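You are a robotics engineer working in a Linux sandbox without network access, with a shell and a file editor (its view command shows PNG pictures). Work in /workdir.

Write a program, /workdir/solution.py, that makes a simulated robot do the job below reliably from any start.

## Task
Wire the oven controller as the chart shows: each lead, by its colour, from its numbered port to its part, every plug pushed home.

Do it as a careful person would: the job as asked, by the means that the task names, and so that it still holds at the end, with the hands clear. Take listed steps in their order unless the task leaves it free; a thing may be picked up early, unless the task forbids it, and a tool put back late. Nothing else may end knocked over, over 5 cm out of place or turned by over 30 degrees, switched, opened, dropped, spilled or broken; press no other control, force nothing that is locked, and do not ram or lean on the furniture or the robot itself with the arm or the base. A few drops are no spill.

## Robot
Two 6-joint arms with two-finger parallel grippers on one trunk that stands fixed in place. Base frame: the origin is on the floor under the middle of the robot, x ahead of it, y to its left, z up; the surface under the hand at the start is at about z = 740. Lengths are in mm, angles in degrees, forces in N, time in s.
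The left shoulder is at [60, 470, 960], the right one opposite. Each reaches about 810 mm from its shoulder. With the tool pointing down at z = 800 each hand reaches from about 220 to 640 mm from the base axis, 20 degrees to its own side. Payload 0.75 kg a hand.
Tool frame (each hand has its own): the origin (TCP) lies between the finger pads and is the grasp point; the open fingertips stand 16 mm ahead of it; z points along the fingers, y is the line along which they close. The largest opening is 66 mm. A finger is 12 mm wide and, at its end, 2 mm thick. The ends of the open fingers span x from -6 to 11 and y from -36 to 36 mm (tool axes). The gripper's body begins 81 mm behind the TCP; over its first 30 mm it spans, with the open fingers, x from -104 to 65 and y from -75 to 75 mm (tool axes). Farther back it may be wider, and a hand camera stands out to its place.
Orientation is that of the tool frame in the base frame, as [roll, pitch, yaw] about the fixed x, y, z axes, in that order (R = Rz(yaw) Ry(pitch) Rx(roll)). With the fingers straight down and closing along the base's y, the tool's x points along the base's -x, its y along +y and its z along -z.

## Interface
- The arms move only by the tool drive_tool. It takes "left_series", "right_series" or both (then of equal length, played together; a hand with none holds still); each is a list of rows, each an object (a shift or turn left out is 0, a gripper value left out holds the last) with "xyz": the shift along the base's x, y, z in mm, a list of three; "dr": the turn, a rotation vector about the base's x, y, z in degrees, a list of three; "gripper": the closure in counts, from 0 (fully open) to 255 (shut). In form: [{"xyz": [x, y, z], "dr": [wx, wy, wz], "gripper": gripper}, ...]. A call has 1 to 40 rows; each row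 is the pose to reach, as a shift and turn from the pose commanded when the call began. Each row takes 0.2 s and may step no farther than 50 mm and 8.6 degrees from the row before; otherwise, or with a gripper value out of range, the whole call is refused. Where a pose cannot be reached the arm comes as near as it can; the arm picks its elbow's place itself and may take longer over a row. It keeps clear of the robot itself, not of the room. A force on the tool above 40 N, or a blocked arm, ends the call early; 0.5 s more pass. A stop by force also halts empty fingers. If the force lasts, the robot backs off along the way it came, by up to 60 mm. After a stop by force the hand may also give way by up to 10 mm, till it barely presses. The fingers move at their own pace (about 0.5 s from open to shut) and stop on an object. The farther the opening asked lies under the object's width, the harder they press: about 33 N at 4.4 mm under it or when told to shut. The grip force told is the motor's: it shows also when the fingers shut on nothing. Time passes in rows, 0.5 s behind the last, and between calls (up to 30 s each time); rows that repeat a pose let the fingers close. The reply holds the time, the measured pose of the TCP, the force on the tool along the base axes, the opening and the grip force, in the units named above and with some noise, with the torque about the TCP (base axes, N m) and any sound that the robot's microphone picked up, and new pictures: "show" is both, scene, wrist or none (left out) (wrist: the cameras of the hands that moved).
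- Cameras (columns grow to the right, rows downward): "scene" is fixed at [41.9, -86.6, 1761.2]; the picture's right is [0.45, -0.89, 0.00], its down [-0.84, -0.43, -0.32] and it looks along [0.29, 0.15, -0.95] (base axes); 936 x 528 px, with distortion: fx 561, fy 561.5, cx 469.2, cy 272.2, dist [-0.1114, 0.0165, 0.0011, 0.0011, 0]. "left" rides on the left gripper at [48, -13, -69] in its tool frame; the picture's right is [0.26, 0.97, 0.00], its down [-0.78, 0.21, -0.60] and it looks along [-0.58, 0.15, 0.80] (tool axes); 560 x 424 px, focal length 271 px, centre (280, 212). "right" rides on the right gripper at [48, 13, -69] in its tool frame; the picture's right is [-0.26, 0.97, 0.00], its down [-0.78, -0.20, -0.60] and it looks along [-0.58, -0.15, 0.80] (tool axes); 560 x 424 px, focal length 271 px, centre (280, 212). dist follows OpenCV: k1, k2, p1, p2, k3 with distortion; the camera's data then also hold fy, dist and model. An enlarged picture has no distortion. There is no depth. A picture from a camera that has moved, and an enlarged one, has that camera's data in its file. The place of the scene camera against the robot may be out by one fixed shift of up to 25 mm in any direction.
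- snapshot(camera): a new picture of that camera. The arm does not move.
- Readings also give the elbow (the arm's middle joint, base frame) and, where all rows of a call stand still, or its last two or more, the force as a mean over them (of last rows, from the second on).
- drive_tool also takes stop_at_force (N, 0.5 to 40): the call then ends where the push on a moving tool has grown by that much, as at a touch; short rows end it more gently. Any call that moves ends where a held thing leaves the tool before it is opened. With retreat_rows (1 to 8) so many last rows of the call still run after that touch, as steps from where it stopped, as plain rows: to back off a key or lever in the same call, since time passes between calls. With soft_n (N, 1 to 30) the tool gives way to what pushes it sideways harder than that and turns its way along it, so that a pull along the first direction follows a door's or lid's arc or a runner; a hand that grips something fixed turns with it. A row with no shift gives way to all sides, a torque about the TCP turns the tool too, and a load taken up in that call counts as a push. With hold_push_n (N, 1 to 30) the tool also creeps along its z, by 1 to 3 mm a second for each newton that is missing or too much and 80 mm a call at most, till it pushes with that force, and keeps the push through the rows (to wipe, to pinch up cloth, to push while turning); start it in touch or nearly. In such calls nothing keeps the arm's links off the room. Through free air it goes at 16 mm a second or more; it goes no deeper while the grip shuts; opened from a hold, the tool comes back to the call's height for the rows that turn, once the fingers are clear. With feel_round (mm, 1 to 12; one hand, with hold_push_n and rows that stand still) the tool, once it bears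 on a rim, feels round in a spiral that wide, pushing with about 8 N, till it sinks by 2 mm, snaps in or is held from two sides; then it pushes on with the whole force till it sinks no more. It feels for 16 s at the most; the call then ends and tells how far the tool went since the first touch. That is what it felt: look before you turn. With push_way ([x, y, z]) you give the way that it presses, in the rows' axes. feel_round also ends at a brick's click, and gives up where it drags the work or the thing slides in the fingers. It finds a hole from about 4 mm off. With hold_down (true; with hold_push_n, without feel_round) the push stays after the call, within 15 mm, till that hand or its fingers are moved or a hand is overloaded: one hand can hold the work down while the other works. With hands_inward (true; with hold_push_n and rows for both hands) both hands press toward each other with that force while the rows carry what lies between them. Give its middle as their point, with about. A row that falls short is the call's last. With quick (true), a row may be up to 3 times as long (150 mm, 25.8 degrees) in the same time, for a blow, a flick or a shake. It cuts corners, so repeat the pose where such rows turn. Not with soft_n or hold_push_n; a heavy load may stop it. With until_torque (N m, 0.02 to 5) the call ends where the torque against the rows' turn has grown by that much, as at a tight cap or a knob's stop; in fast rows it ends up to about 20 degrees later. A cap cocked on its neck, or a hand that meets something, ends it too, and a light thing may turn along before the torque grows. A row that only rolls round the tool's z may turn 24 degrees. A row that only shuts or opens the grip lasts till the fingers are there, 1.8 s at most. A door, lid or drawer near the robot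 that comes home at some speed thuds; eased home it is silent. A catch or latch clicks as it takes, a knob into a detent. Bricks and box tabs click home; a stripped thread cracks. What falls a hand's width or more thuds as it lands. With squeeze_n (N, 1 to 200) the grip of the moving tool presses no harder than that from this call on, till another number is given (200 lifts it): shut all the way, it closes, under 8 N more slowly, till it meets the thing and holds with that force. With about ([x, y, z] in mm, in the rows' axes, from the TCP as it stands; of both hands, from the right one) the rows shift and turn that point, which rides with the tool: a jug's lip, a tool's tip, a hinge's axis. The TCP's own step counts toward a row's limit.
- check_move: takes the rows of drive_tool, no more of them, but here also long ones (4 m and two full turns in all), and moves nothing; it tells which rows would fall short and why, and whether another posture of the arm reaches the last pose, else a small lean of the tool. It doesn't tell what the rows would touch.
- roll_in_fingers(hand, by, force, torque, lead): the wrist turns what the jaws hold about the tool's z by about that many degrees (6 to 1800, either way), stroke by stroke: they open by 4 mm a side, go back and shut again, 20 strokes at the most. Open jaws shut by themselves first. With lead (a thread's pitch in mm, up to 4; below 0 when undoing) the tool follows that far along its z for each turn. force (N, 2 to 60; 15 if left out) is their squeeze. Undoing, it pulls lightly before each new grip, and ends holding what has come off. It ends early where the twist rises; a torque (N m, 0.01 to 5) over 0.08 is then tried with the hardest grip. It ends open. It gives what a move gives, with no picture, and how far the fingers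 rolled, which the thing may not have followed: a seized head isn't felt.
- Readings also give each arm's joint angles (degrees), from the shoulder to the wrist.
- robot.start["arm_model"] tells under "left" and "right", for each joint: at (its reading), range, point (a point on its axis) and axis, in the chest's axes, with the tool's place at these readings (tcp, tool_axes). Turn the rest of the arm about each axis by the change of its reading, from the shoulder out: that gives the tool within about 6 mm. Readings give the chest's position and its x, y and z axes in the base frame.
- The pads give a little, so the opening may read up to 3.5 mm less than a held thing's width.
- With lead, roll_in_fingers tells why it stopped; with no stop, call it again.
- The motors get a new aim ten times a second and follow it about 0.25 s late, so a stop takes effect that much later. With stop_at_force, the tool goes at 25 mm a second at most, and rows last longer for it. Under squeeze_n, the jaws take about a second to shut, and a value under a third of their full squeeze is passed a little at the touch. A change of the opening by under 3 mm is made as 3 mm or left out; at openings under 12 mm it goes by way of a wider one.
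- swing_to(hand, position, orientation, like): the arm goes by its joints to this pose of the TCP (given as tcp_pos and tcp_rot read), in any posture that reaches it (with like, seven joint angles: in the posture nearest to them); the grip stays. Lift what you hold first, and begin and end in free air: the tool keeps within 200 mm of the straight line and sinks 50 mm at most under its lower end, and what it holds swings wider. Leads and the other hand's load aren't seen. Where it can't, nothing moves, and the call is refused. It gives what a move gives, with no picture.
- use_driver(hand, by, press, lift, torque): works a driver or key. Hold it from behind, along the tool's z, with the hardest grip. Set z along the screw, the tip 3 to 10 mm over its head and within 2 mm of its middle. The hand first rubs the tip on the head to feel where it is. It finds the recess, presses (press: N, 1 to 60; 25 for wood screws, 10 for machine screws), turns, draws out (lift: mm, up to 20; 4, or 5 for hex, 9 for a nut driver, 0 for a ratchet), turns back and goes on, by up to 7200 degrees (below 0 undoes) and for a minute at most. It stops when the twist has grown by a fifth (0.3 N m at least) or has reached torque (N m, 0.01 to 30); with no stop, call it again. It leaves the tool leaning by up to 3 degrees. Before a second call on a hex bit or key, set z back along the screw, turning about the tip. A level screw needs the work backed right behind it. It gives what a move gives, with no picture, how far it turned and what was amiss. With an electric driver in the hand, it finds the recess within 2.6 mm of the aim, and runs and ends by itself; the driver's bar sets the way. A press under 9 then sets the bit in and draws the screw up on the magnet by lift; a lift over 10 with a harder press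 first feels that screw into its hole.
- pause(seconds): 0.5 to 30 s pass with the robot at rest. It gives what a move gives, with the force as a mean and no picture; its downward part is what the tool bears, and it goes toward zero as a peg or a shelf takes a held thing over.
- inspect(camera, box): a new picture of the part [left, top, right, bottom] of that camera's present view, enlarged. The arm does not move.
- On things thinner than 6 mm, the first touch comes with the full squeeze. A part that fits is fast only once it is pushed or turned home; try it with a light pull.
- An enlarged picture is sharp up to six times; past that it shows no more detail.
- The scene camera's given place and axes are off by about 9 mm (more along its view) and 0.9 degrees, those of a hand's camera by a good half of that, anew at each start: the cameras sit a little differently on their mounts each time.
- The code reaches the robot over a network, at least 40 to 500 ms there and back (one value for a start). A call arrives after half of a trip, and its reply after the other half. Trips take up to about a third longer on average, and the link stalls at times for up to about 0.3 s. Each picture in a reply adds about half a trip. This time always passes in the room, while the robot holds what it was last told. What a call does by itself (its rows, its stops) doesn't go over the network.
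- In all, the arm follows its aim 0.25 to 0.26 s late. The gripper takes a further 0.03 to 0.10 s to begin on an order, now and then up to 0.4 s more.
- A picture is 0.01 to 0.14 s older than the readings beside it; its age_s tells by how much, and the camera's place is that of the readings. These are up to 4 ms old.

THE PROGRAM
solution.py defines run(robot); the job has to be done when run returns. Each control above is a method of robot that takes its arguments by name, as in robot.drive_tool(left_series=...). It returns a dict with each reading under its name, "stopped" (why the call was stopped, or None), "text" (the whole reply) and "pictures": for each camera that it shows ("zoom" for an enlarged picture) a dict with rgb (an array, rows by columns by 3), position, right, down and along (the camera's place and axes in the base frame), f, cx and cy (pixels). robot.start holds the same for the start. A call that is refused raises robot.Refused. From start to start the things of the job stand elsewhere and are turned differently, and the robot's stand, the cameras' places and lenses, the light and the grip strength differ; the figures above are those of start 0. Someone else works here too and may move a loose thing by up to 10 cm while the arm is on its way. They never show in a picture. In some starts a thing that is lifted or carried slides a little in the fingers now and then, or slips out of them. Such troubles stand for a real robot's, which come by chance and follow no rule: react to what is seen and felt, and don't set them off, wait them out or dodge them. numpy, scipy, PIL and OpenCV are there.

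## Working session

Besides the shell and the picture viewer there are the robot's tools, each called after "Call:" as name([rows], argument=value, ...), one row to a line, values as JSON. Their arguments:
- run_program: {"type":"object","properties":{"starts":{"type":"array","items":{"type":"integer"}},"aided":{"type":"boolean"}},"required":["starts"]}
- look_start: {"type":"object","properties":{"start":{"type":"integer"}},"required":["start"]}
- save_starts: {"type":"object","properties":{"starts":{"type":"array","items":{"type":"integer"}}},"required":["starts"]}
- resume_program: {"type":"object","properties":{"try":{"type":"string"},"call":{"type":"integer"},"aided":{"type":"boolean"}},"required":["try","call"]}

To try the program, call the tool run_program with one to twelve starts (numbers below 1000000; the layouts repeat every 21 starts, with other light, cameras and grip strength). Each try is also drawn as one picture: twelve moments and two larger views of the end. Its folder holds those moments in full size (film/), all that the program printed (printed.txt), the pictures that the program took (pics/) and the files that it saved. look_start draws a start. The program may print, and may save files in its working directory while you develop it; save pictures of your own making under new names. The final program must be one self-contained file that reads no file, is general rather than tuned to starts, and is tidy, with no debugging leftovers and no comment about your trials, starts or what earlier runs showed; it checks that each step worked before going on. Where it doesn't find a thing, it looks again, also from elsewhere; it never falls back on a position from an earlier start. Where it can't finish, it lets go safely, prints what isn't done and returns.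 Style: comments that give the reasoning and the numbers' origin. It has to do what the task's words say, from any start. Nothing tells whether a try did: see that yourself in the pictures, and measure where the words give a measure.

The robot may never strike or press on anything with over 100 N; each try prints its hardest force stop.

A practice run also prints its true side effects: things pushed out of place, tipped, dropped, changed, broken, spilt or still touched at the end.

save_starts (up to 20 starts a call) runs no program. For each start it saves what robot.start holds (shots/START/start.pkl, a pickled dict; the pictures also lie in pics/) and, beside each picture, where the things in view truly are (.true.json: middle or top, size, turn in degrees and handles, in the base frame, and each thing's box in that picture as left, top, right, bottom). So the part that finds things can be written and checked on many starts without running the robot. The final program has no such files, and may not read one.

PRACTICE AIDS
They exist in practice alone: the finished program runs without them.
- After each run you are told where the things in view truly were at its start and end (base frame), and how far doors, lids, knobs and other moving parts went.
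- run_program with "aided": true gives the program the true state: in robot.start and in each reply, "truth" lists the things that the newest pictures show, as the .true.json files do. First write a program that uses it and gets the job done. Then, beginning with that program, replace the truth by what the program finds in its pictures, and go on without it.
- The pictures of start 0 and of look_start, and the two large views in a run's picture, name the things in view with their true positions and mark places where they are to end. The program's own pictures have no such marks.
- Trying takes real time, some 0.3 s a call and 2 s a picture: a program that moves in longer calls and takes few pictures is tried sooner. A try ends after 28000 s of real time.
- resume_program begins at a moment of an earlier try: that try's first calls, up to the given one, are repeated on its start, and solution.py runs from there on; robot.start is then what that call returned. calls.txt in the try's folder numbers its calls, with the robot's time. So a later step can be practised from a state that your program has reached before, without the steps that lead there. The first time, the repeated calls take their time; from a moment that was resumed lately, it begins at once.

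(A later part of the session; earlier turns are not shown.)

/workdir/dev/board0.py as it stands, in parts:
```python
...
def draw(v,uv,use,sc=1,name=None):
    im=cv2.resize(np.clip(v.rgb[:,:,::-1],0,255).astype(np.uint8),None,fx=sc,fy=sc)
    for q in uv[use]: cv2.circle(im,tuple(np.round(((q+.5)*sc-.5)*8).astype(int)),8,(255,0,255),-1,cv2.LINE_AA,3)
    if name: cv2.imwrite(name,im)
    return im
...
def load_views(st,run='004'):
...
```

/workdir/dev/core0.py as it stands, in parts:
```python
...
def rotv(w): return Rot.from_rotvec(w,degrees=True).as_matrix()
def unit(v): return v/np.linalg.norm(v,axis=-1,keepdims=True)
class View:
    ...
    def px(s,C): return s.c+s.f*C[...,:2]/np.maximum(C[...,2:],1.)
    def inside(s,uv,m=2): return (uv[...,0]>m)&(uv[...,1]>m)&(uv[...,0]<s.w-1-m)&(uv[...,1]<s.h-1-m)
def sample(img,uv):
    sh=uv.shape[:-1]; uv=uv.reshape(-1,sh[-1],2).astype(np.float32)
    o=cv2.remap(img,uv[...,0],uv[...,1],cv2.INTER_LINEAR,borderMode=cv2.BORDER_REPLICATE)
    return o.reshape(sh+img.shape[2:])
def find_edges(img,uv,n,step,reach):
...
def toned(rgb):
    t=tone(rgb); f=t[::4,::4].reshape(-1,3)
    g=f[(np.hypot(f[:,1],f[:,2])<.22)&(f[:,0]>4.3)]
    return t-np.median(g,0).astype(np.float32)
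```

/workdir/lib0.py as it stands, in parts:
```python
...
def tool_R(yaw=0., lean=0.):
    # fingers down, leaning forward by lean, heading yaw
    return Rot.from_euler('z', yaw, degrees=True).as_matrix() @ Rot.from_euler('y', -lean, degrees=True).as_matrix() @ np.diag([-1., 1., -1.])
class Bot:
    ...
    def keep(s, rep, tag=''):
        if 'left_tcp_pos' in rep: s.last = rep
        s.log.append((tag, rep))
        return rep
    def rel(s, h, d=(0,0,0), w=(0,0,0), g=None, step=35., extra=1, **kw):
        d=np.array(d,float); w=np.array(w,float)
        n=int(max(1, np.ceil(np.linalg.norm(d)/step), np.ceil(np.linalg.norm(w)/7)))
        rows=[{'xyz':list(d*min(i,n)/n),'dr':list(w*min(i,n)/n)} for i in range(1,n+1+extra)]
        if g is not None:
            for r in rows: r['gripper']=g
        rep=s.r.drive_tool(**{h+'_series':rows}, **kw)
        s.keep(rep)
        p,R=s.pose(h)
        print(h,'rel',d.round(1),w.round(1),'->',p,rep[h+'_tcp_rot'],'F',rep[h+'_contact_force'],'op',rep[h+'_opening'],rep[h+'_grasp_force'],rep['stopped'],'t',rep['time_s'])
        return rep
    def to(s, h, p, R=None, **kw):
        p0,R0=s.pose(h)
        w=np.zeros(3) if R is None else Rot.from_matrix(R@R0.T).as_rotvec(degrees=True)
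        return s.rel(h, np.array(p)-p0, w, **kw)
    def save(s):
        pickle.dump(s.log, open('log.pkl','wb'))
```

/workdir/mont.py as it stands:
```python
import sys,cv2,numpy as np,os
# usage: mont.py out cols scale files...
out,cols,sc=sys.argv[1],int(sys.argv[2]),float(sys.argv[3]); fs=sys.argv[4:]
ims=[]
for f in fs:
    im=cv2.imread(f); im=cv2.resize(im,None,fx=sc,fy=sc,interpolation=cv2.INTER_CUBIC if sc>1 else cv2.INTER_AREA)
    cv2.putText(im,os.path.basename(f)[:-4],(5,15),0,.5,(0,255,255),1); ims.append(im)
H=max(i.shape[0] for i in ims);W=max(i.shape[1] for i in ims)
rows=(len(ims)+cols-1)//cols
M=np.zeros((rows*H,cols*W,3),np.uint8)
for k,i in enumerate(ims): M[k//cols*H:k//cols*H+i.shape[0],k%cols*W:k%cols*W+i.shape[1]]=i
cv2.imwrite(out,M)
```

```bash
cd /workdir/dev
cat > plug0.py <<'EOF'
from core0 import *
Q0=dict(rb=7,b0=-14,b1=14,rp=3.2,p1=44,rc0=4.5,rc1=3,c0=-24,e=1.)
def plug_contours(Q,c,a,eye):
    """plug with body middle c, axis a. returns points, tangents, outward normals, part id, valid"""
    d=eye-c; h=d@a; u=d-h*a; D=np.linalg.norm(u); u=u/D; w=np.cross(a,u)
    X=[];T=[];N=[];K=[]
    def sides(s0,s1,r0,r1,n,k):
        s=np.linspace(s0,s1,n); r=np.linspace(r0,r1,n); sl=(r1-r0)/(s1-s0)
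        cs=np.clip((r0+sl*(h-s0))/D,-.95,.95)
        for sg in (-1,1):
            m=cs*u+sg*np.sqrt(1-cs*cs)*w
            X.append(c+s[:,None]*a+r[:,None]*m);T.append(np.tile(a+sl*m,(n,1)));N.append(np.tile(m,(n,1)));K.append(np.full(n,k))
    def cap(s,r,e,sg,n,k):
        # silhouette of a rounded rim
        ph=np.linspace(-1.15,1.15,n)+(np.pi if sg*(h-s)>0 else 0)
        m=np.cos(ph)[:,None]*u+np.sin(ph)[:,None]*w; t=np.cross(a,m)
        p=c+(s-sg*e)*a+(r-e)*m
        nn=unit(np.cross(t,p-eye)); nn*=np.sign(nn@a*sg+(nn*m).sum(1))[:,None]
        X.append(p+e*nn);T.append(t);N.append(nn);K.append(np.full(n,k))
    sides(Q['b0']+2,Q['b1']-2,Q['rb'],Q['rb'],14,0); cap(Q['b0'],Q['rb'],Q['e'],-1,13,0); cap(Q['b1'],Q['rb'],Q['e'],1,13,0)
    sides(Q['b1']+1,Q['p1']-1,Q['rp'],Q['rp'],14,1); cap(Q['p1'],Q['rp'],.3,1,7,1)
    sides(Q['c0']+1,Q['b0']-1,Q['rc1']+.1*(Q['rc0']-Q['rc1']),Q['rc0']-.1*(Q['rc0']-Q['rc1']),5,2)
    X,T,N,K=map(np.concatenate,(X,T,N,K))
    P=X[:,None]+np.linspace(.5,30,30)[None,:,None]*unit(eye-X)[:,None]-c
    s=P@a; r=np.linalg.norm(P-s[...,None]*a,axis=2)
    prof=np.interp(s,[-40,Q['c0'],Q['b0'],Q['b0']+.01,Q['b1']-.01,Q['b1'],Q['p1'],Q['p1']+.01],[2.3,Q['rc1'],Q['rc0'],Q['rb'],Q['rb'],Q['rp'],Q['rp'],0])
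    part=np.where(s<Q['b0'],2,np.where(s<Q['b1'],0,1))
    V=~((r<prof+.3)&(part!=K[:,None])).any(1)
    return X,T,N,K,V
STEP=dict(red=(-2,1,1),green=(1,-1.6,.4),blue=(1,.3,-1.5),yellow=(-.7,-.6,1.3),white=(-1,-1,-1))
def axis(yaw,pitch): y,p=np.radians([yaw,pitch]); return np.array([np.cos(y)*np.cos(p),np.sin(y)*np.cos(p),np.sin(p)])
def plug_outline(v,R,p,Q,col,pose):
    def outline(x):
        c,a=pose(x)
        X,T,N,K,V=plug_contours(Q,c,a,p)
        C=(X-p)@R; uv=v.px(C); t=unit(v.px(C+.1*T@R)-uv+1e-9); n=t[:,::-1]*[1,-1]
        n=n*np.sign(((v.px(C+.1*N@R)-uv)*n).sum(1))[:,None]
        S=np.array([unit(np.array(STEP[col],float)),[0,0,0],unit(np.ones(3))])[K]
        return uv,n,S,V&(C[:,2]>20)&v.inside(uv)
    return outline
EOF
cat > t3.py <<'EOF'
from board0 import *
from plug0 import *
vs,P=pickle.load(open('../tmp/views2.pkl','rb'))
for v in vs: v.rgb=v.rgb.astype(np.float32)
Q=dict(Q0); keys=list(Q)
B={}
PL=[]
for st in (0,11,16):
    V=[v for v in vs if v.st==st and v.q>.75]
    truth=[t for t in V[0].rep['truth'] if 'plug' in t['name']]
    # first guess for board pose from plug colour blobs: use mean over the views
    Rw=np.mean([v.R@v.Rb.T for v in V if v.cam=='scene'],0); yaw=np.degrees(np.arctan2(Rw[1,0],Rw[0,0]))
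    best=None
    tones=[toned(v.rgb) for v in V]
    ex={'red':(1.2,0),'green':(-.8,.5),'blue':(-.6,-.7),'yellow':(.15,1.2)}
    C=np.array([t['centre'] for t in truth],float)-10*np.array([axis(t['yaw']+90,0) for t in truth])
    k=[i for i,t in enumerate(truth) if 'white' not in t['name']]; E=np.array([ex[truth[i]['name'].split()[0]] for i in k])
    G=np.array([(x,y,a) for x in range(480,590,3) for y in range(-10,130,3) for a in np.arange(-3,3.1,.75)],float)
    L=np.einsum('gij,gni->gnj',rotv(np.c_[0*G[:,:2],G[:,2]]),C[k][None]-np.c_[G[:,:2],740+0*G[:,0]][:,None])
    sc=0
    for v,t in zip(V,tones):
        t=cv2.GaussianBlur(t,(0,0),3); uv=v.px((L-v.pb)@v.Rb); sc=sc+((sample(t,uv)[...,1:]*unit(E)).sum(2)*v.inside(uv)).sum(1)
    g=G[np.argmax(sc)]; Lb=(C-[g[0],g[1],740])@rotv([0,0,g[2]])
    for t,l in zip(truth,Lb): PL.append(dict(st=st,t=t,x=np.r_[l,t['yaw']+90-g[2],0.],V=V,col=t['name'].split()[0]))
    print(st,g)
pose=lambda x:(x[:3],axis(x[3],x[4]))
for it,reach in enumerate([6,4,3,2,2,1.5]):
    H=np.eye(len(keys))*.05; g=np.zeros(len(keys))
    for pl in PL:
        As=[];Bs=[];ws=[];rs=[]
        for v in pl['V']:
            if not v.inside(v.px((pl['x'][:3]-v.pb)@v.Rb),15): continue
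            o=plug_outline(v,v.Rb,v.pb,Q,pl['col'],pose); uv,n,S,use=o(pl['x'])
            if v.mask is not None: use&=sample(v.mask,uv)>0
            if use.sum()<30: continue
            uv,n,S=uv[use],n[use],S[use]; k=v.f/np.linalg.norm(pl['x'][:3]-v.pb)/1.6
            off,s=find_edges(v.rgb,uv,n,S,max(1.5,reach*k)); ws.append(np.clip(s/4-1,0,1)/(1+(off/(reach*k*.5))**2)**2); rs.append(off)
            As.append(np.stack([((o(pl['x']+.02*e)[0][use]-uv)*n).sum(1)/.02 for e in np.eye(5)],1))
            Bs.append(np.stack([((plug_outline(v,v.Rb,v.pb,{**Q,q:Q[q]+.02},pl['col'],pose)(pl['x'])[0][use]-uv)*n).sum(1)/.02 for q in keys],1))
        if not As: pl['n']=0; continue
        pl['n']=len(As)
        A,Bm,w,off=map(np.concatenate,(As,Bs,ws,rs))
        AA=np.linalg.inv(A.T@(w[:,None]*A)+1e-2*np.eye(5)); AB=A.T@(w[:,None]*Bm)
        H+=Bm.T@(w[:,None]*Bm)-AB.T@AA@AB; g+=Bm.T@(w*off)-AB.T@AA@(A.T@(w*off)); pl['x']=pl['x']+AA@(A.T@(w*off))
    if it>1:
        for q,e in zip(keys,np.linalg.solve(H,g)): Q[q]+=e
    print(' '.join(f'{q}={Q[q]:.2f}' for q in keys))
BP={}
for st in (0,11,16):
    pl=[p for p in PL if p['st']==st and p['n']>2]
    A=np.array([p['x'][:3]+(Q['p1']-34)*axis(*p['x'][3:]) for p in pl]); T=np.array([p['t']['centre'] for p in pl])
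    a=A[:,:2]-A[:,:2].mean(0); t=T[:,:2]-T[:,:2].mean(0); yaw=np.degrees(np.arctan2((a[:,0]*t[:,1]-a[:,1]*t[:,0]).sum(),(a*t).sum()))
    R=rotv([0,0,yaw]); o=(T-A@R.T).mean(0); BP[st]=(R,o)
    print(st,'board',o.round(1),round(yaw,2),'res',(T-A@R.T-o).std(0).round(2),'z',A[:,2].round(1),'pitch',np.round([p['x'][4] for p in pl],1))
pickle.dump(BP,open('../tmp/BP.pkl','wb'))
for v in vs:
    if v.cam=='scene' or v.zoom or v.q<.75: continue
    R,o=BP[v.st]; E=R@v.Rb@v.R.T; pc=R@v.pb+o; tcp=np.array(v.rep[v.cam+'_tcp_pos'])
    print(v.st,v.cam[0],tcp.round(),Rot.from_matrix(E).as_rotvec(degrees=True).round(1),(pc+E@(tcp-v.p)-tcp).round(1))
ims=[]
for v in vs:
    if v.zoom and v.cam!='scene' and v.q>.75:
        U=[plug_outline(v,v.Rb,v.pb,Q,p['col'],pose)(p['x']) for p in PL if p['st']==v.st]
        ims.append(draw(v,np.vstack([u[0] for u in U]),np.concatenate([u[3] for u in U]))[:280])
cv2.imwrite('../tmp/a.png',np.vstack([np.hstack(ims[k:k+3]) for k in (0,6,12)]))
EOF
time python3 t3.py
```

```text
0 [489.  20.   0.]
11 [492.  20.   0.]
16 [540.   116.    -0.75]
rb=7.00 b0=-14.00 b1=14.00 rp=3.20 p1=44.00 rc0=4.50 rc1=3.00 c0=-24.00 e=1.00
rb=7.00 b0=-14.00 b1=14.00 rp=3.20 p1=44.00 rc0=4.50 rc1=3.00 c0=-24.00 e=1.00
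rb=6.92 b0=-13.72 b1=13.64 rp=3.03 p1=43.44 rc0=4.20 rc1=2.97 c0=-24.03 e=0.17
rb=6.91 b0=-13.60 b1=13.65 rp=3.01 p1=42.98 rc0=4.04 rc1=2.97 c0=-24.04 e=-0.02
rb=6.91 b0=-13.56 b1=13.59 rp=3.00 p1=42.75 rc0=3.96 rc1=2.96 c0=-24.05 e=-0.14
rb=6.91 b0=-13.56 b1=13.59 rp=3.00 p1=42.63 rc0=3.93 rc1=2.95 c0=-24.06 e=-0.16
0 board [492.1  20.6 740.9] 0.38 res [1.4  0.69 0.97] z [6.6 6.4 5.9 6.1 5.5 3.7 5.6 6.5 7.6 6.8] pitch [ 1.8  1.7 -0.5 -0.5  4.9 -0.4 -0.6 -1.4  0.9 -1.6]
11 board [495.3  19.7 741.1] -0.08 res [0.3  0.45 0.28] z [6.5 6.2 5.8 5.9 6.1 5.8 5.8 5.9 5.4 5.6] pitch [-1.2 -0.9 -0.3 -0.3 -0.7 -0.4 -1.1 -0.2 -1.4 -0.2]
16 board [542.2 117.  740.7] -0.78 res [1.64 1.04 0.96] z [5.  6.1 6.1 6.2 8.2 8.1 5.9 6.1 5.9 5.8] pitch [-2.5 -0.6  1.2  0.9  3.7  1.4  1.3  2.   0.5  1. ]
0 r [ 316. -160. 1082.] [-3.9 -3.8  1.9] [ 3.4 -6.4  1.8]
0 l [ 326.  138. 1037.] [-2.1  1.9  1.3] [-8.1  5.4  5.6]
0 r [ 330. -333.  899.] [-4.4 -2.1  5. ] [ 1.9 -8.6  2.7]
0 r [ 331. -163.  899.] [-3.6 -3.8  4.6] [ 1.4 -4.5  1.8]
0 r [ 378. -174.  817.] [-3.4 -3.3  5.5] [-1.4  2.4  3. ]
0 r [348. -33. 898.] [-3.4 -4.4  3.5] [-0.5 -3.1  1.9]
0 r [391. -44. 818.] [-3.3 -4.2  4.6] [-2.8  1.3  3.4]
0 r [380. -92. 829.] [-3.1 -3.7  5.3] [-2.2 -0.3  0.2]
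0 l [330. 268. 900.] [-2.3  1.1  2.5] [-7.8  4.3  3.9]
0 l [379. 237. 828.] [-1.7  0.9  3.2] [-6.9  8.8  2. ]
0 l [330.  97. 900.] [-1.7  2.1  2.3] [-7.4  6.9  3.6]
0 l [380. 106. 820.] [-1.6  1.8  3.1] [-5.9  9.4  2.5]
0 l [350. -32. 899.] [-1.8  2.5  1.3] [-5.2  7.8  4.9]
0 l [378.  30. 827.] [-1.7  2.   2.7] [0.3 8.9 3.4]
11 r [ 377. -180. 1004.] [ 2.9  0.9 -0.9] [-6.9  2.5  2. ]
11 l [ 262.  126. 1074.] [-1.2  1.1 -0.7] [ 1.1  6.4 -3.5]
11 r [ 330. -334.  900.] [ 2.4 -0.1 -2. ] [-5.2  3.1  0.9]
11 r [ 329. -162.  900.] [ 2.6  1.2 -1.5] [-7.5  2.4  0.6]
11 r [ 380. -173.  819.] [ 2.4  1.4 -1.8] [-6.8 -0.5 -1. ]
11 r [350. -32. 900.] [ 2.6  1.9 -1.1] [-7.   1.7  1.7]
11 r [379. -92. 829.] [ 2.4  1.1 -1.8] [-3.5 -1.3  1.3]
11 l [332. 267. 900.] [-1.3  0.1  0.2] [ 1.6  6.6 -4.4]
11 l [381. 235. 830.] [-1.   0.3  0.4] [ 2.7  8.5 -3.4]
11 l [329.  98. 899.] [-1.1  0.8 -0.1] [ 2.   7.4 -3.5]
11 l [380. 107. 820.] [-0.8  0.9  0.1] [ 2.6  9.2 -3.2]
11 l [350. -33. 898.] [-1.1  1.1 -0.7] [ 2.8  7.2 -3.1]
11 l [390. -22. 820.] [-0.8  1.2 -0.4] [ 3.7  8.3 -2.9]
11 l [380.  27. 828.] [-0.9  0.4  0.1] [ 7.4  5.6 -2.1]
16 r [ 285.  -54. 1062.] [ 1.2 -1.2  2.9] [ 3.5  1.2 -9. ]
16 l [ 417.  341. 1033.] [-0.  -0.1 -1.4] [0.1 0.3 1.5]
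16 r [ 331. -216.  901.] [ 0.8 -1.6  3.1] [ 2.1 -0.6 -8.8]
16 r [328. -46. 900.] [ 0.6 -1.5  3.4] [ 4.2  0.  -8. ]
16 r [380. -57. 819.] [-0.3 -1.   3.6] [ 4.1  0.5 -4.5]
16 r [356.  63. 882.] [ 0.5 -1.6  3.2] [ 5.5 -0.6 -8.3]
16 r [389.  74. 818.] [-0.4 -1.2  3.4] [ 6.4 -0.5 -4.1]
16 r [380.  24. 829.] [-0.2 -1.8  3.4] [ 5.7  5.7 -3.6]
16 l [331. 382. 900.] [-0.1 -0.3 -1.5] [ 0.8  2.1 -0.2]
16 l [381. 354. 830.] [ 0.4 -0.4 -1.3] [1.1 1.5 0.5]
16 l [329. 211. 899.] [ 0.4 -0.3 -1.4] [-0.4  2.4  0.8]
16 l [380. 222. 819.] [ 0.5 -0.4 -1.3] [0.1 2.3 1.6]
16 l [348.  84. 897.] [ 0.4 -0.1 -1.4] [-1.4  2.4  1.2]
16 l [390.  94. 818.] [ 0.6 -0.4 -1.5] [-1.4  2.6  1.2]
16 l [379. 146. 829.] [ 0.4 -0.2 -1.4] [0.  1.3 0.3]
real	0m23.034s
user	0m21.663s
sys	0m0.848s
```

View /workdir/tmp/a.png

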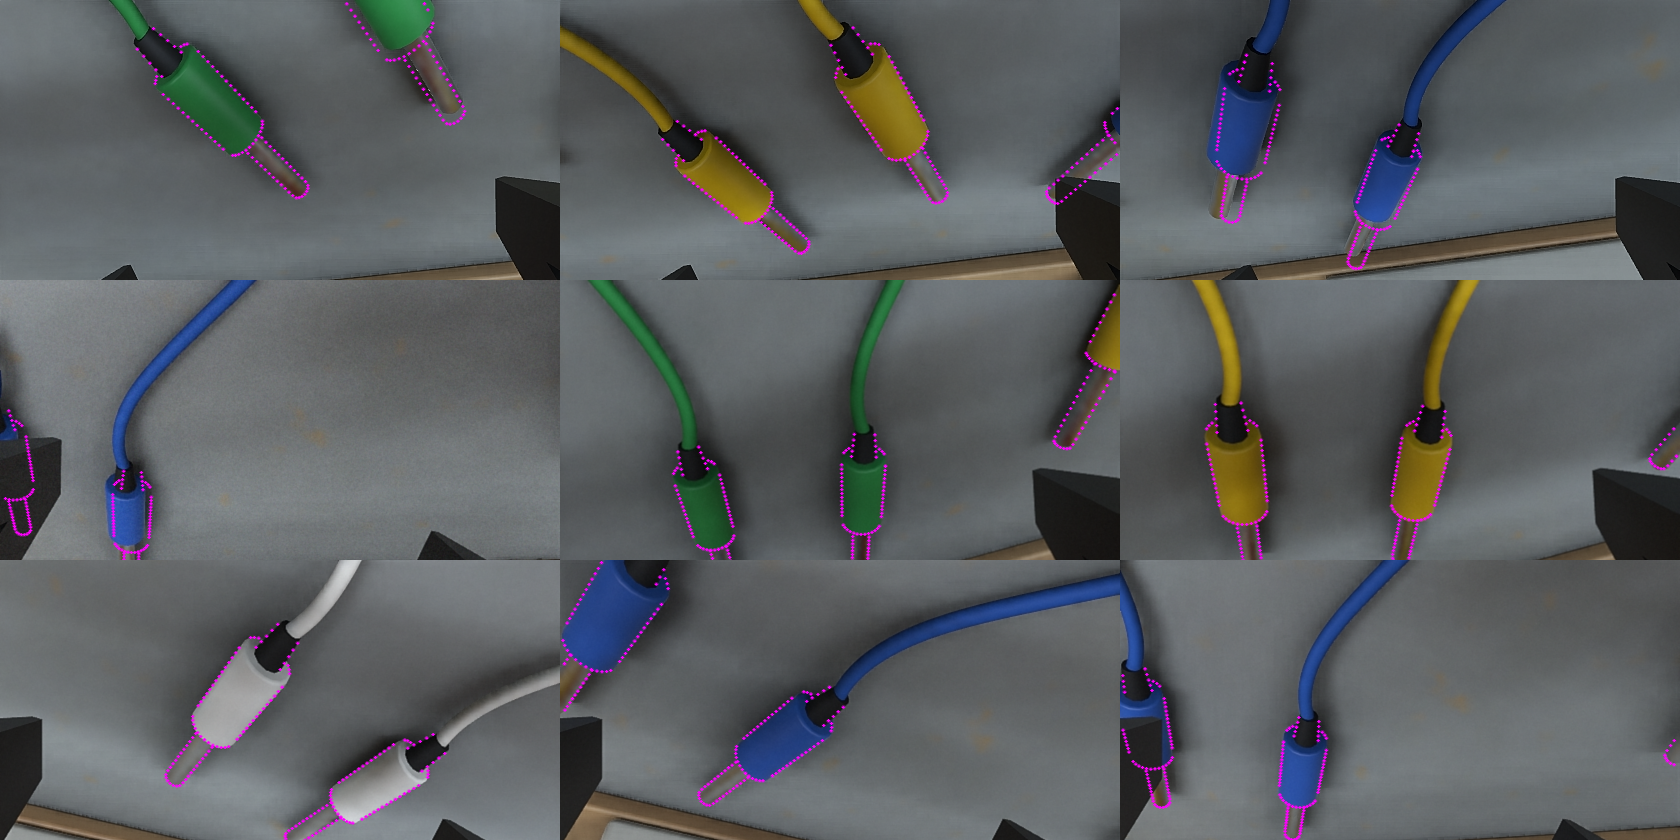

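```bash
cd /workdir
sed -i "s/^        print(h,'rel'/        s.say(h,'rel'/" lib0.py; cat >> lib0.py <<'EOF'
    def say(s,*a):
        with open('log.txt','a') as f: print(*a,file=f)
EOF
cat lib0.py > solution.py; cat >> solution.py <<'EOF'
def run(robot):
    b=Bot(robot)
    for h,s in (('right',-1),('left',1)):
        b.to(h,[400,s*560,900],tool_R(-s*30,-35))
        for g in (0,70,140,200,255):
            b.rel(h,g=g,extra=4)
            b.keep(robot.snapshot(camera=h),h)
        b.keep(robot.inspect(camera=h,box=[187,100,373,241]),h)
    b.save()
EOF
```

```text
(no output)
```

Call:
run_program(starts=[0,11,3])

```text
start 0: the program ran to its end; ended at 25 s after 24 calls; force stops 0; side effects: none; picture: runs/005_start0/film.png
truly, at the start (base frame, mm): red lead middle [321.0, 249.0, 744.0]; red plug middle [454.0, 271.0, 747.0], turned -90.0 degrees; red plug middle [443.0, 219.0, 747.0], turned -91.0 degrees; white lead middle [277.0, 137.0, 744.0]; white plug middle [406.0, 162.0, 747.0], turned -88.0 degrees; white plug middle [407.0, 108.0, 747.0], turned -93.0 degrees; blue lead middle [330.0, -5.0, 743.0]; blue plug middle [455.0, -54.0, 747.0], turned -118.0 degrees; blue plug middle [423.0, -89.0, 747.0], turned -123.0 degrees; yellow lead middle [301.0, -227.0, 743.0]; yellow plug middle [413.0, -156.0, 747.0], turned -69.0 degrees; yellow plug middle [432.0, -204.0, 747.0], turned -69.0 degrees; green lead middle [283.0, -357.0, 743.0]; green plug middle [382.0, -271.0, 747.0], turned -60.0 degrees; green plug middle [407.0, -316.0, 747.0], turned -60.0 degrees
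truly, at the end (base frame, mm): red lead middle [321.0, 249.0, 744.0]; red plug middle [454.0, 271.0, 747.0], turned -90.0 degrees; red plug middle [443.0, 219.0, 747.0], turned -91.0 degrees; white lead middle [277.0, 137.0, 744.0]; white plug middle [406.0, 162.0, 747.0], turned -88.0 degrees; white plug middle [407.0, 108.0, 747.0], turned -93.0 degrees; blue lead middle [330.0, -5.0, 743.0]; blue plug middle [455.0, -54.0, 747.0], turned -118.0 degrees; blue plug middle [423.0, -89.0, 747.0], turned -123.0 degrees; yellow lead middle [301.0, -227.0, 743.0]; yellow plug middle [413.0, -156.0, 747.0], turned -69.0 degrees; yellow plug middle [432.0, -204.0, 747.0], turned -69.0 degrees; green lead middle [283.0, -357.0, 743.0]; green plug middle [382.0, -271.0, 747.0], turned -60.0 degrees; green plug middle [407.0, -316.0, 747.0], turned -60.0 degrees

start 11: the program ran to its end; ended at 27 s after 24 calls; force stops 0; side effects: none; picture: runs/005_start11/film.png
truly, at the start (base frame, mm): red lead middle [323.0, 230.0, 743.0]; red plug middle [423.0, 314.0, 747.0], turned -62.0 degrees; red plug middle [449.0, 269.0, 747.0], turned -62.0 degrees; white lead middle [312.0, 176.0, 745.0]; white plug middle [440.0, 145.0, 747.0], turned -114.0 degrees; white plug middle [421.0, 99.0, 747.0], turned -110.0 degrees; blue lead middle [324.0, 9.0, 743.0]; blue plug middle [447.0, -34.0, 747.0], turned -121.0 degrees; blue plug middle [421.0, -78.0, 747.0], turned -121.0 degrees; yellow lead middle [301.0, -144.0, 743.0]; yellow plug middle [430.0, -172.0, 747.0], turned -113.0 degrees; yellow plug middle [410.0, -219.0, 747.0], turned -113.0 degrees; green lead middle [314.0, -292.0, 743.0]; green plug middle [444.0, -301.0, 747.0], turned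 -105.0 degrees; green plug middle [431.0, -351.0, 747.0], turned -105.0 degrees
truly, at the end (base frame, mm): red lead middle [323.0, 230.0, 743.0]; red plug middle [423.0, 314.0, 747.0], turned -62.0 degrees; red plug middle [449.0, 269.0, 747.0], turned -62.0 degrees; white lead middle [312.0, 176.0, 745.0]; white plug middle [440.0, 145.0, 747.0], turned -114.0 degrees; white plug middle [421.0, 99.0, 747.0], turned -110.0 degrees; blue lead middle [324.0, 9.0, 743.0]; blue plug middle [447.0, -34.0, 747.0], turned -121.0 degrees; blue plug middle [421.0, -78.0, 747.0], turned -121.0 degrees; yellow lead middle [301.0, -144.0, 743.0]; yellow plug middle [430.0, -172.0, 747.0], turned -113.0 degrees; yellow plug middle [410.0, -219.0, 747.0], turned -113.0 degrees; green lead middle [314.0, -292.0, 743.0]; green plug middle [444.0, -301.0, 747.0], turned -105.0 degrees; green plug middle [431.0, -351.0, 747.0], turned -105.0 degrees

start 3: the program ran to its end; ended at 30 s after 24 calls; force stops 0; side effects: none; picture: runs/005_start3/film.png
truly, at the start (base frame, mm): red lead middle [323.0, 383.0, 743.0]; red plug middle [453.0, 390.0, 747.0], turned -98.0 degrees; red plug middle [446.0, 339.0, 747.0], turned -98.0 degrees; white lead middle [321.0, 132.0, 743.0]; white plug middle [423.0, 207.0, 747.0], turned -62.0 degrees; white plug middle [452.0, 171.0, 747.0], turned -67.0 degrees; blue lead middle [281.0, 3.0, 743.0]; blue plug middle [407.0, -4.0, 747.0], turned -106.0 degrees; blue plug middle [402.0, -57.0, 747.0], turned -106.0 degrees; yellow lead middle [323.0, -122.0, 743.0]; yellow plug middle [454.0, -144.0, 747.0], turned -111.0 degrees; yellow plug middle [435.0, -192.0, 747.0], turned -111.0 degrees; green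 lead middle [306.0, -307.0, 743.0]; green plug middle [436.0, -307.0, 747.0], turned -102.0 degrees; green plug middle [426.0, -358.0, 747.0], turned -102.0 degrees
truly, at the end (base frame, mm): red lead middle [323.0, 383.0, 743.0]; red plug middle [453.0, 390.0, 747.0], turned -98.0 degrees; red plug middle [446.0, 339.0, 747.0], turned -98.0 degrees; white lead middle [321.0, 132.0, 743.0]; white plug middle [423.0, 207.0, 747.0], turned -62.0 degrees; white plug middle [452.0, 171.0, 747.0], turned -67.0 degrees; blue lead middle [281.0, 3.0, 743.0]; blue plug middle [407.0, -4.0, 747.0], turned -106.0 degrees; blue plug middle [402.0, -57.0, 747.0], turned -106.0 degrees; yellow lead middle [323.0, -122.0, 743.0]; yellow plug middle [454.0, -144.0, 747.0], turned -111.0 degrees; yellow plug middle [435.0, -192.0, 747.0], turned -111.0 degrees; green lead middle [306.0, -307.0, 743.0]; green plug middle [426.0, -358.0, 747.0], turned -102.0 degrees
```

```bash
cd /workdir; ls runs/005_start11/pics/*.png | tr '\n' ' '; python3 mont.py tmp/a.png 3 1 $(ls runs/005_start11/pics/*.png | grep -v 000_ | sed -n '1p;3p;4p;6p;7p;10p')
```

```text
runs/005_start11/pics/000_left.png runs/005_start11/pics/000_right.png runs/005_start11/pics/000_scene.png runs/005_start11/pics/003_right.png runs/005_start11/pics/006_right.png runs/005_start11/pics/008_right.png runs/005_start11/pics/011_right.png runs/005_start11/pics/013_right.png runs/005_start11/pics/014_zoom.png runs/005_start11/pics/018_left.png runs/005_start11/pics/020_left.png runs/005_start11/pics/023_left.png runs/005_start11/pics/025_left.png runs/005_start11/pics/027_left.png runs/005_start11/pics/028_zoom.png 
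```

View /workdir/tmp/a.png

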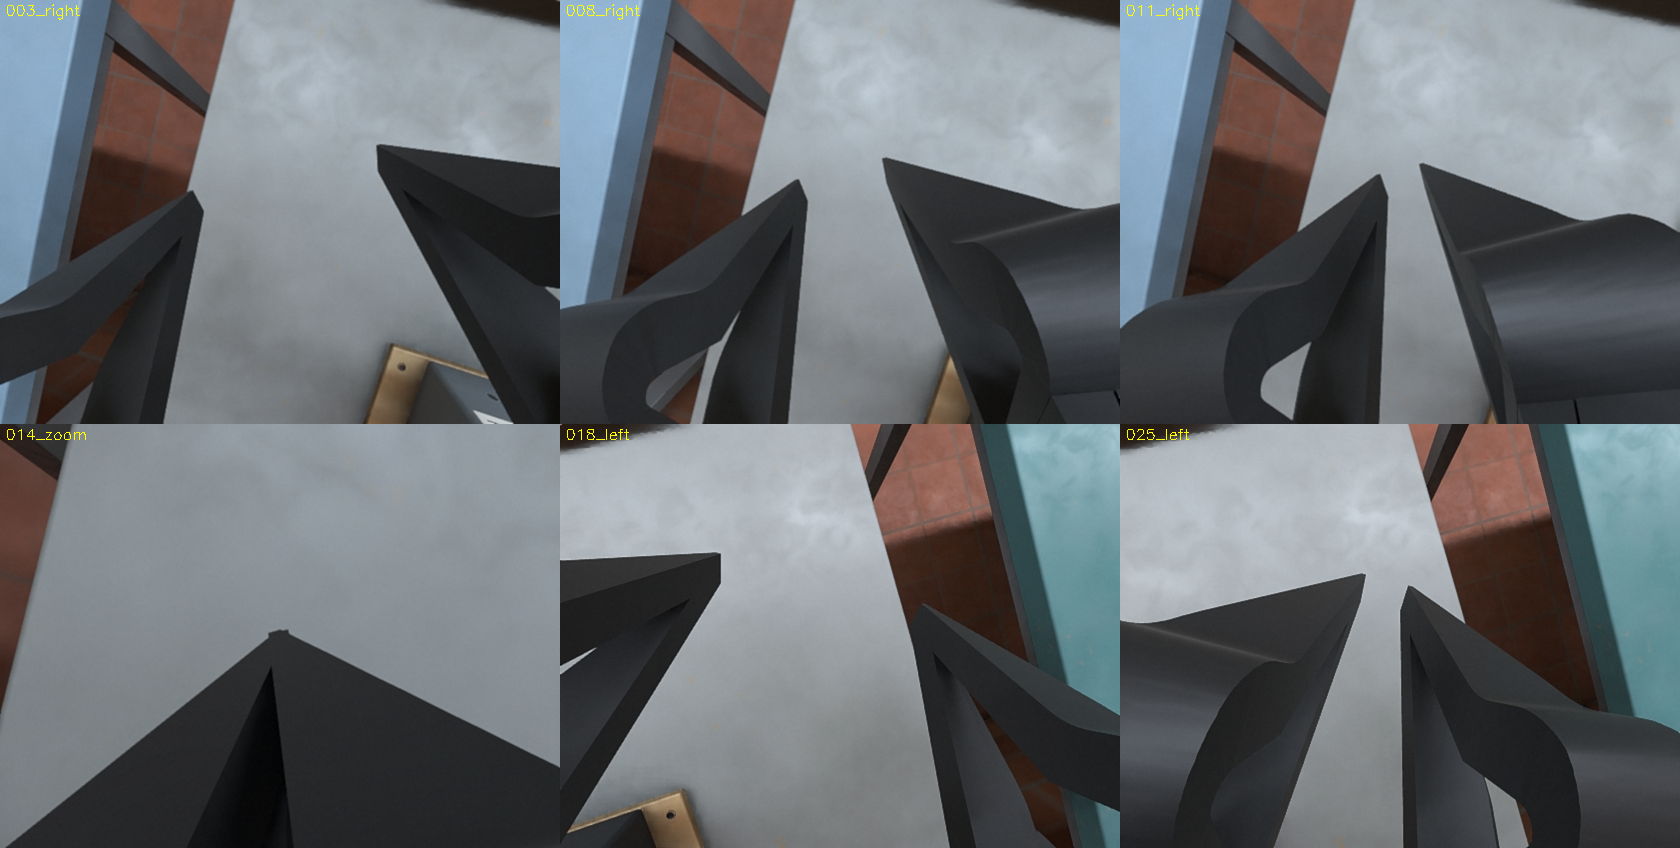

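```bash
cd /workdir/dev; cat > fing0.py <<'EOF'
from core0 import *
F0=dict(xb=6.,kf=.3,ka=.35,kt=.4,th=1.,dg=0.,kc=0.)
def rpy(r): return Rot.from_euler('xyz', r, degrees=True).as_matrix()
def finger_pts(F,op):
    X=[];T=[];N=[]
    for s in (-1,1):
        g=op/2+F['dg']
        t=np.linspace(2,42,20)[:,None]; d=np.array([-F['kf'],s*F['kc'],-1]); X.append(np.array([-6,s*g,16])+t*d);T+= [d]*20;N+=[[0,-s,0]]*20
        t=np.linspace(2,30,20)[:,None]; d=np.array([F['ka'],s*F['kt'],-1]); X.append(np.array([F['xb'],s*(g+F['th']),16])+t*d);T+= [d]*20;N+=[[0,s,1]]*20
        t=np.linspace(-4.5,F['xb']-1.5,10)[:,None]; d=np.array([1.,0,0]); X.append(np.array([0,s*g,16])+t*d);T+= [d]*10;N+=[[0,-s,0]]*10
    return np.vstack(X),np.array(T,float),np.array(N,float)
def finger_outline(v,R0,p0,F,op):
    X,T,N=finger_pts(F,op)
    def outline(x):
        R,p=rotv(x[:3])@R0,p0+x[3:]
        C=(X-p)@R; uv=v.px(C); t=unit(v.px(C+.1*T@R)-uv+1e-9); n=t[:,::-1]*[1,-1]
        n=n*np.sign(((v.px(C+.1*N@R)-uv)*n).sum(1))[:,None]
        return uv,n,np.tile(unit(np.ones(3)),(len(X),1)),v.inside(uv)
    return outline
EOF
cat > t4.py <<'EOF'
from board0 import *
from fing0 import *
groups=[]
for st in range(20):
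    s=pickle.load(open(f'../shots/{st}/start.pkl','rb'))
    for h in ('left','right'):
        v=View(s['pictures'][h]); Rt=rpy(s[h+'_tcp_rot']); g=dict(st=st,h=h,R=Rt.T@v.R,p=Rt.T@(v.p-s[h+'_tcp_pos']),V=[(v,s[h+'_opening'])])
        if st in (0,11,3):
            vs,_=load_views(st,'005'); g['V']+=[(v,v.rep[h+'_opening']) for v in vs if v.cam==h and v.rep[h+'_opening']>20]
        groups.append(g)
for h in ('left','right'): print(h,np.mean([g['p'] for g in groups if g['h']==h],0).round(2),np.std([g['p'] for g in groups if g['h']==h],0).round(2),np.mean([g['R'] for g in groups if g['h']==h],0).T.round(4))
F=dict(F0); keys=list(F)
# hand-picked points give the first shape
from scipy.optimize import least_squares
g=[g for g in groups if g['st']==11 and g['h']=='right'][0]
obs=[(66,[(204,211),(164,420)],[(192,191),(60,272)],[(378,171),(512,420)],[(380,145),(555,167)]),(29.3,[(247,201),(229,420)],[(237,180),(120,256)],[(326,183),(400,380)],[(325,158),(480,201)])]
print([round(o,1) for _,o in g['V']])
def res(z):
    Fq=dict(zip(keys,z[:7])); r=[]
    for op,*L in obs:
        uv=finger_outline(g['V'][0][0],g['R'],g['p'],Fq,op)(np.r_[0,0,0,z[7:]])[0]
        for (a,b),sl in zip(L,(slice(0,20),slice(20,40),slice(50,70),slice(70,90))):
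            a,b=np.array(a),np.array(b); n=unit((b-a)[::-1]*[1,-1]); r+=list((uv[sl][[0,-1]]-a)@n)
    return np.r_[r,(z[:7]-list(F0.values()))/[1,1,1,1,1,.5,.01],z[7:]/3]
s=least_squares(res,np.r_[list(F0.values()),0,0,0]); F=dict(zip(keys,s.x[:7])); print(s.x.round(2),s.cost)
rng=np.random.default_rng(0)
for g in groups:
    v,op=g['V'][0]; o=finger_outline(v,g['R'],g['p'],F,op); L=np.log(v.rgb.mean(2)+20)
    X,T,N=finger_pts(F,op); n=o(np.zeros(6))[1]; best=np.zeros(3)
    for sc,w in ((4,5),(1.5,3),(.6,2)):
        x=best+rng.normal(size=(1500,3))*sc; uv=v.px((X-(g['p']+x)[:,None])@g['R'])
        best=x[np.argmax(np.clip(sample(L,uv+w*n)-sample(L,uv-w*n),-.5,.5).sum(1))]
    g['x']=np.r_[0,0,0,best]
sig=np.array([.35,.35,.35,3,3,3])
for it,reach in enumerate([5,4,3,2,2,2]):
    H=np.eye(len(keys))*.05; gr=np.zeros(len(keys))
    for g in groups:
        As=[];Bs=[];ws=[];rs=[]
        for v,op in g['V']:
            o=finger_outline(v,g['R'],g['p'],F,op); uv,n,S,use=o(g['x']); uv,n,S=uv[use],n[use],S[use]
            off,s=find_edges(v.rgb,uv,n,S,reach); ws.append(np.clip(s/4-1,0,1)/(1+(off/(reach*.5))**2)**2); rs.append(off)
            As.append(np.stack([((o(g['x']+.02*e)[0][use]-uv)*n).sum(1)/.02 for e in np.eye(6)],1))
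            Bs.append(np.stack([((finger_outline(v,g['R'],g['p'],{**F,q:F[q]+.002},op)(g['x'])[0][use]-uv)*n).sum(1)/.002 for q in keys],1))
        A,Bm,w,off=map(np.concatenate,(As,Bs,ws,rs)); g['res']=np.median(abs(off))
        AA=np.linalg.inv(A.T@(w[:,None]*A)+np.diag(sig**-2)); AB=A.T@(w[:,None]*Bm); ga=A.T@(w*off)-g['x']/sig**2
        H+=Bm.T@(w[:,None]*Bm)-AB.T@AA@AB; gr+=Bm.T@(w*off)-AB.T@AA@ga; g['AA'],g['AB'],g['ga']=AA,AB,ga
    d=np.linalg.solve(H,gr)
    for q,e in zip(keys,d): F[q]+=e
    for g in groups: g['x']=g['x']+g['AA']@(g['ga']-g['AB']@d)
    print(' '.join(f'{q}={F[q]:.3f}' for q in keys),np.mean([g['res'] for g in groups]).round(2),np.max([g['res'] for g in groups]).round(2))
X=np.array([g['x'] for g in groups]); print(X[::2].mean(0).round(2),X[1::2].mean(0).round(2),X.std(0).round(2),abs(X).max(0).round(2))
for g in groups:
    if g['st'] in (0,11,16): print(g['st'],g['h'],g['x'].round(2),round(g['res'],2))
pickle.dump({(g['st'],g['h']):g['x'] for g in groups},open('../tmp/mounts.pkl','wb'))
EOF
time python3 t4.py
```

```text
left [ 47.66 -12.66 -68.79] [0.61 0.64 0.15] [[ 2.564e-01  9.666e-01  2.000e-04]
 [-7.755e-01  2.058e-01 -5.969e-01]
 [-5.770e-01  1.529e-01  8.023e-01]]
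right [ 47.88  12.89 -68.9 ] [1.08 0.96 0.21] [[-2.559e-01  9.667e-01  1.000e-04]
 [-7.755e-01 -2.052e-01 -5.971e-01]
 [-5.772e-01 -1.529e-01  8.022e-01]]
[65.9, 65.9, 48.0, 30.1]
[ 4.76  0.22  0.22  0.43  0.6   1.37  0.04  2.56 -2.56 -2.42] 30.82604313267732
xb=3.824 kf=0.336 ka=0.209 kt=0.417 th=2.230 dg=0.038 kc=0.091 0.91 1.55
xb=3.879 kf=0.353 ka=0.205 kt=0.425 th=2.064 dg=0.023 kc=0.098 0.14 0.25
xb=3.881 kf=0.355 ka=0.204 kt=0.426 th=2.058 dg=0.020 kc=0.098 0.09 0.16
xb=3.879 kf=0.355 ka=0.204 kt=0.426 th=2.062 dg=0.019 kc=0.098 0.09 0.15
xb=3.881 kf=0.355 ka=0.204 kt=0.426 th=2.058 dg=0.018 kc=0.098 0.09 0.16
xb=3.879 kf=0.355 ka=0.204 kt=0.426 th=2.062 dg=0.018 kc=0.098 0.09 0.15
[-0.05 -0.09 -0.1  -4.07  0.36 -0.01] [-0.09 -0.1   0.05 -3.93  0.13 -1.89] [0.26 0.19 0.24 3.82 3.68 4.58] [ 0.7   0.45  0.61 13.03  8.35 12.19]
0 left [-0.05 -0.14 -0.05 -2.83  6.2  -3.17] 0.13
0 right [ 0.28 -0.39 -0.11 -2.08 -5.84 -2.61] 0.11
11 left [-0.36  0.12 -0.34 -6.9   7.31  3.93] 0.14
11 right [ 0.21  0.33  0.55 -0.61 -1.52  0.32] 0.15
16 left [ 0.29 -0.31 -0.49 -4.44  0.61 -1.28] 0.07
16 right [ -0.18  -0.18  -0.61 -13.03  -5.85   7.52] 0.1
real	0m3.382s
user	0m2.771s
sys	0m0.687s
```

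```bash
cd /workdir/dev
cat > kin0.py <<'EOF'
import numpy as np
from scipy.spatial.transform import Rotation as Rot
from core0 import rotv
J6=[0,1,3,4,5,6]
class Kin:
    def __init__(s,m,chest=(0,0,960.)):
        s.at=np.array(m['at'])[J6]; s.P=np.array(m['point'])[J6]+chest; s.A=np.array(m['axis'])[J6]; s.A/=np.linalg.norm(s.A,axis=1)[:,None]
        s.p=np.array(m['tcp'])+chest; U,_,V=np.linalg.svd(np.array(m['tool_axes']).T); s.R=U@V
    def fk(s,q):
        R=np.eye(3); t=np.zeros(3); ax=[];pt=[]
        for a,p,E in zip(s.A,s.P,rotv(s.A*(q-s.at)[:,None])):
            ax.append(R@a); pt.append(R@p+t); t=t+R@(p-E@p); R=R@E
        p=R@s.p+t; ax=np.array(ax); pt=np.array(pt)
        return R@s.R,p,np.vstack([ax.T,np.radians(np.cross(ax,p-pt)).T]),pt
    def ik(s,R,p,q):
        for i in range(30):
            Rq,pq,J,_=s.fk(q); e=np.r_[Rot.from_matrix(R@Rq.T).as_rotvec(degrees=True),p-pq]
            d=np.linalg.solve(J.T@J+1e-3*np.eye(6),J.T@e); q=q+d/max(1,abs(d).max()/15)
            if abs(d).max()<1e-3: break
        return q
EOF
cat > t5.py <<'EOF'
from board0 import *
from fing0 import rpy
from kin0 import *
vs,P=pickle.load(open('../tmp/views2.pkl','rb')); BP=pickle.load(open('../tmp/BP.pkl','rb')); M=pickle.load(open('../tmp/mounts.pkl','rb'))
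np.set_printoptions(suppress=True,precision=2,linewidth=160)
for st in (0,11,16):
    s=pickle.load(open(f'../shots/{st}/start.pkl','rb')); log=pickle.load(open(f'../runs/004_start{st}/log.pkl','rb'))
    for h in ('right','left'):
        K=Kin(s['arm_model'][h]); E=[]
        for _,r in log:
            if h+'_tcp_pos' in r:
                R,p,J,_=K.fk(np.array(r[h+'_joint angles'])[J6]); E.append(np.r_[Rot.from_matrix(rpy(r[h+'_tcp_rot'])@R.T).as_rotvec(degrees=True),r[h+'_tcp_pos']-p])
        still=np.array([r[h+'_tcp_rot']+r[h+'_tcp_pos']+r[h+'_joint angles'] for _,r in log if h+'_tcp_pos' in r])[(slice(4,17) if h=='left' else slice(20,32))]
        still[:,:3]=(still[:,:3]-still[0,:3]+180)%360
        if st==0: print('fk err',np.mean(E,0),np.std(E,0),'\n still sd',still.std(0))
        A=[];b=[];mm=[]
        for v in vs:
            if v.st!=st or v.cam!=h or v.zoom or v.q<.85: continue
            q=np.array(v.rep[h+'_joint angles'])[J6]; q=K.ik(rpy(v.rep[h+'_tcp_rot']),np.array(v.rep[h+'_tcp_pos']),q); R,p,J,pt=K.fk(q)
            mm.append(np.r_[Rot.from_matrix(R.T@v.R).as_rotvec(degrees=True),R.T@(v.p-p)])
            Rm,pm=R.T@v.R,R.T@(v.p-p); x=M[st,h]; Rm=rotv(x[:3])@Rm; pm=pm+x[3:]+[4.2,0,0]
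            Rb,o=BP[st]; Rt=Rb@v.Rb@Rm.T; ptrue=Rb@v.pb+o-Rt@pm
            d=K.ik(Rt,ptrue,q)-q; A.append(J); b.append(d)
            if st==11: print('   ',q.round(),d)
        b=np.array(b); res=np.array([J@(d-b.mean(0)) for J,d in zip(A,b)])
        print(st,h,len(b),'off',b.mean(0),'sd',b.std(0),'res',res.std(0),'mount sd',np.std(mm,0))
EOF
python3 t5.py
```

```text
fk err [ 0.02  0.   -0.02 -0.02  0.    0.01] [0.05 0.05 0.05 0.22 0.19 0.23] 
 still sd [0.   0.   0.05 0.18 0.23 0.32 0.   0.04 0.   0.09 0.   0.04 0.  ]
0 right 6 off [ 1.85  0.87 -0.59 -5.41  0.43 -0.11] sd [0.05 0.1  0.27 0.3  0.21 0.29] res [0.14 0.17 0.18 0.48 0.92 0.47] mount sd [0.03 0.03 0.03 0.33 0.34 0.33]
fk err [ 0.    0.   -0.01 -0.01  0.08 -0.02] [0.05 0.05 0.05 0.19 0.24 0.25] 
 still sd [0.03 0.05 0.   0.38 0.21 0.16 0.   0.04 0.   0.08 0.   0.04 0.  ]
0 left 7 off [-0.64 -0.82  0.92  2.93 -0.4   0.53] sd [0.1  0.26 0.44 0.28 0.26 0.3 ] res [0.1  0.11 0.1  0.79 0.87 0.47] mount sd [0.02 0.04 0.02 0.3  0.26 0.18]
    [42. 15. 81.  0. 85. 42.] [-0.54 -0.95  0.93  2.71 -1.59 -0.53]
    [ 53.  13. 105.  -9.  56.  57.] [-0.33 -0.79  0.69  2.6  -1.54 -0.41]
    [ 52.  22. 113. -36.  33.  80.] [-0.39 -0.8   0.71  2.52 -1.51 -0.35]
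    [60. 34. 71. -9. 70. 62.] [-0.52 -0.9   0.88  2.79 -1.63 -0.51]
    [ 54.  26. 103. -20.  29.  39.] [-0.32 -0.8   0.78  2.38 -1.67 -0.21]
11 right 5 off [-0.42 -0.85  0.8   2.6  -1.59 -0.4 ] sd [0.09 0.07 0.09 0.14 0.06 0.12] res [0.05 0.09 0.05 0.2  0.6  0.11] mount sd [0.06 0.01 0.03 0.26 0.51 0.28]
    [60.  8. 77.  0. 96. 60.] [-0.52 -0.49  0.55  1.61 -0.91 -1.45]
    [ 37.   4. 117.  -0.  59.  37.] [-0.49 -0.53  0.77  1.52 -1.21 -1.41]
    [ 43.  15. 121. -27.  31.  64.] [-0.52 -0.44  0.77  1.23 -1.41 -1.11]
    [ 58.  22.  92. -10.  62.  62.] [-0.44 -0.56  0.79  1.5  -1.2  -1.35]
    [ 57.  30. 100. -33.  41.  80.] [-0.49 -0.56  0.89  1.37 -1.35 -1.3 ]
    [63. 49. 44. -9. 83. 64.] [-0.48 -0.94  1.56  1.59 -1.59 -1.44]
    [ 63.  50.  60. -26.  60.  74.] [-0.52 -0.78  1.25  1.56 -1.57 -1.42]
    [ 58.  35.  88. -19.  37.  41.] [-0.47 -0.55  0.97  1.41 -1.48 -1.33]
11 left 8 off [-0.49 -0.61  0.94  1.47 -1.34 -1.35] sd [0.03 0.16 0.3  0.12 0.21 0.1 ] res [0.04 0.1  0.06 0.58 0.4  0.49] mount sd [0.03 0.04 0.02 0.25 0.09 0.18]
16 right 7 off [ 1.09 -1.22  2.85 -1.   -2.68 -0.77] sd [0.22 1.29 2.7  0.41 1.5  0.26] res [0.4  0.28 0.34 1.78 2.83 1.82] mount sd [0.03 0.03 0.02 0.13 0.31 0.27]
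16 left 8 off [-0.01  0.04  0.12 -0.24  0.08 -1.75] sd [0.12 0.17 0.21 0.26 0.2  0.27] res [0.07 0.15 0.09 1.18 0.68 0.57] mount sd [0.03 0.04 0.03 0.23 0.23 0.19]
```

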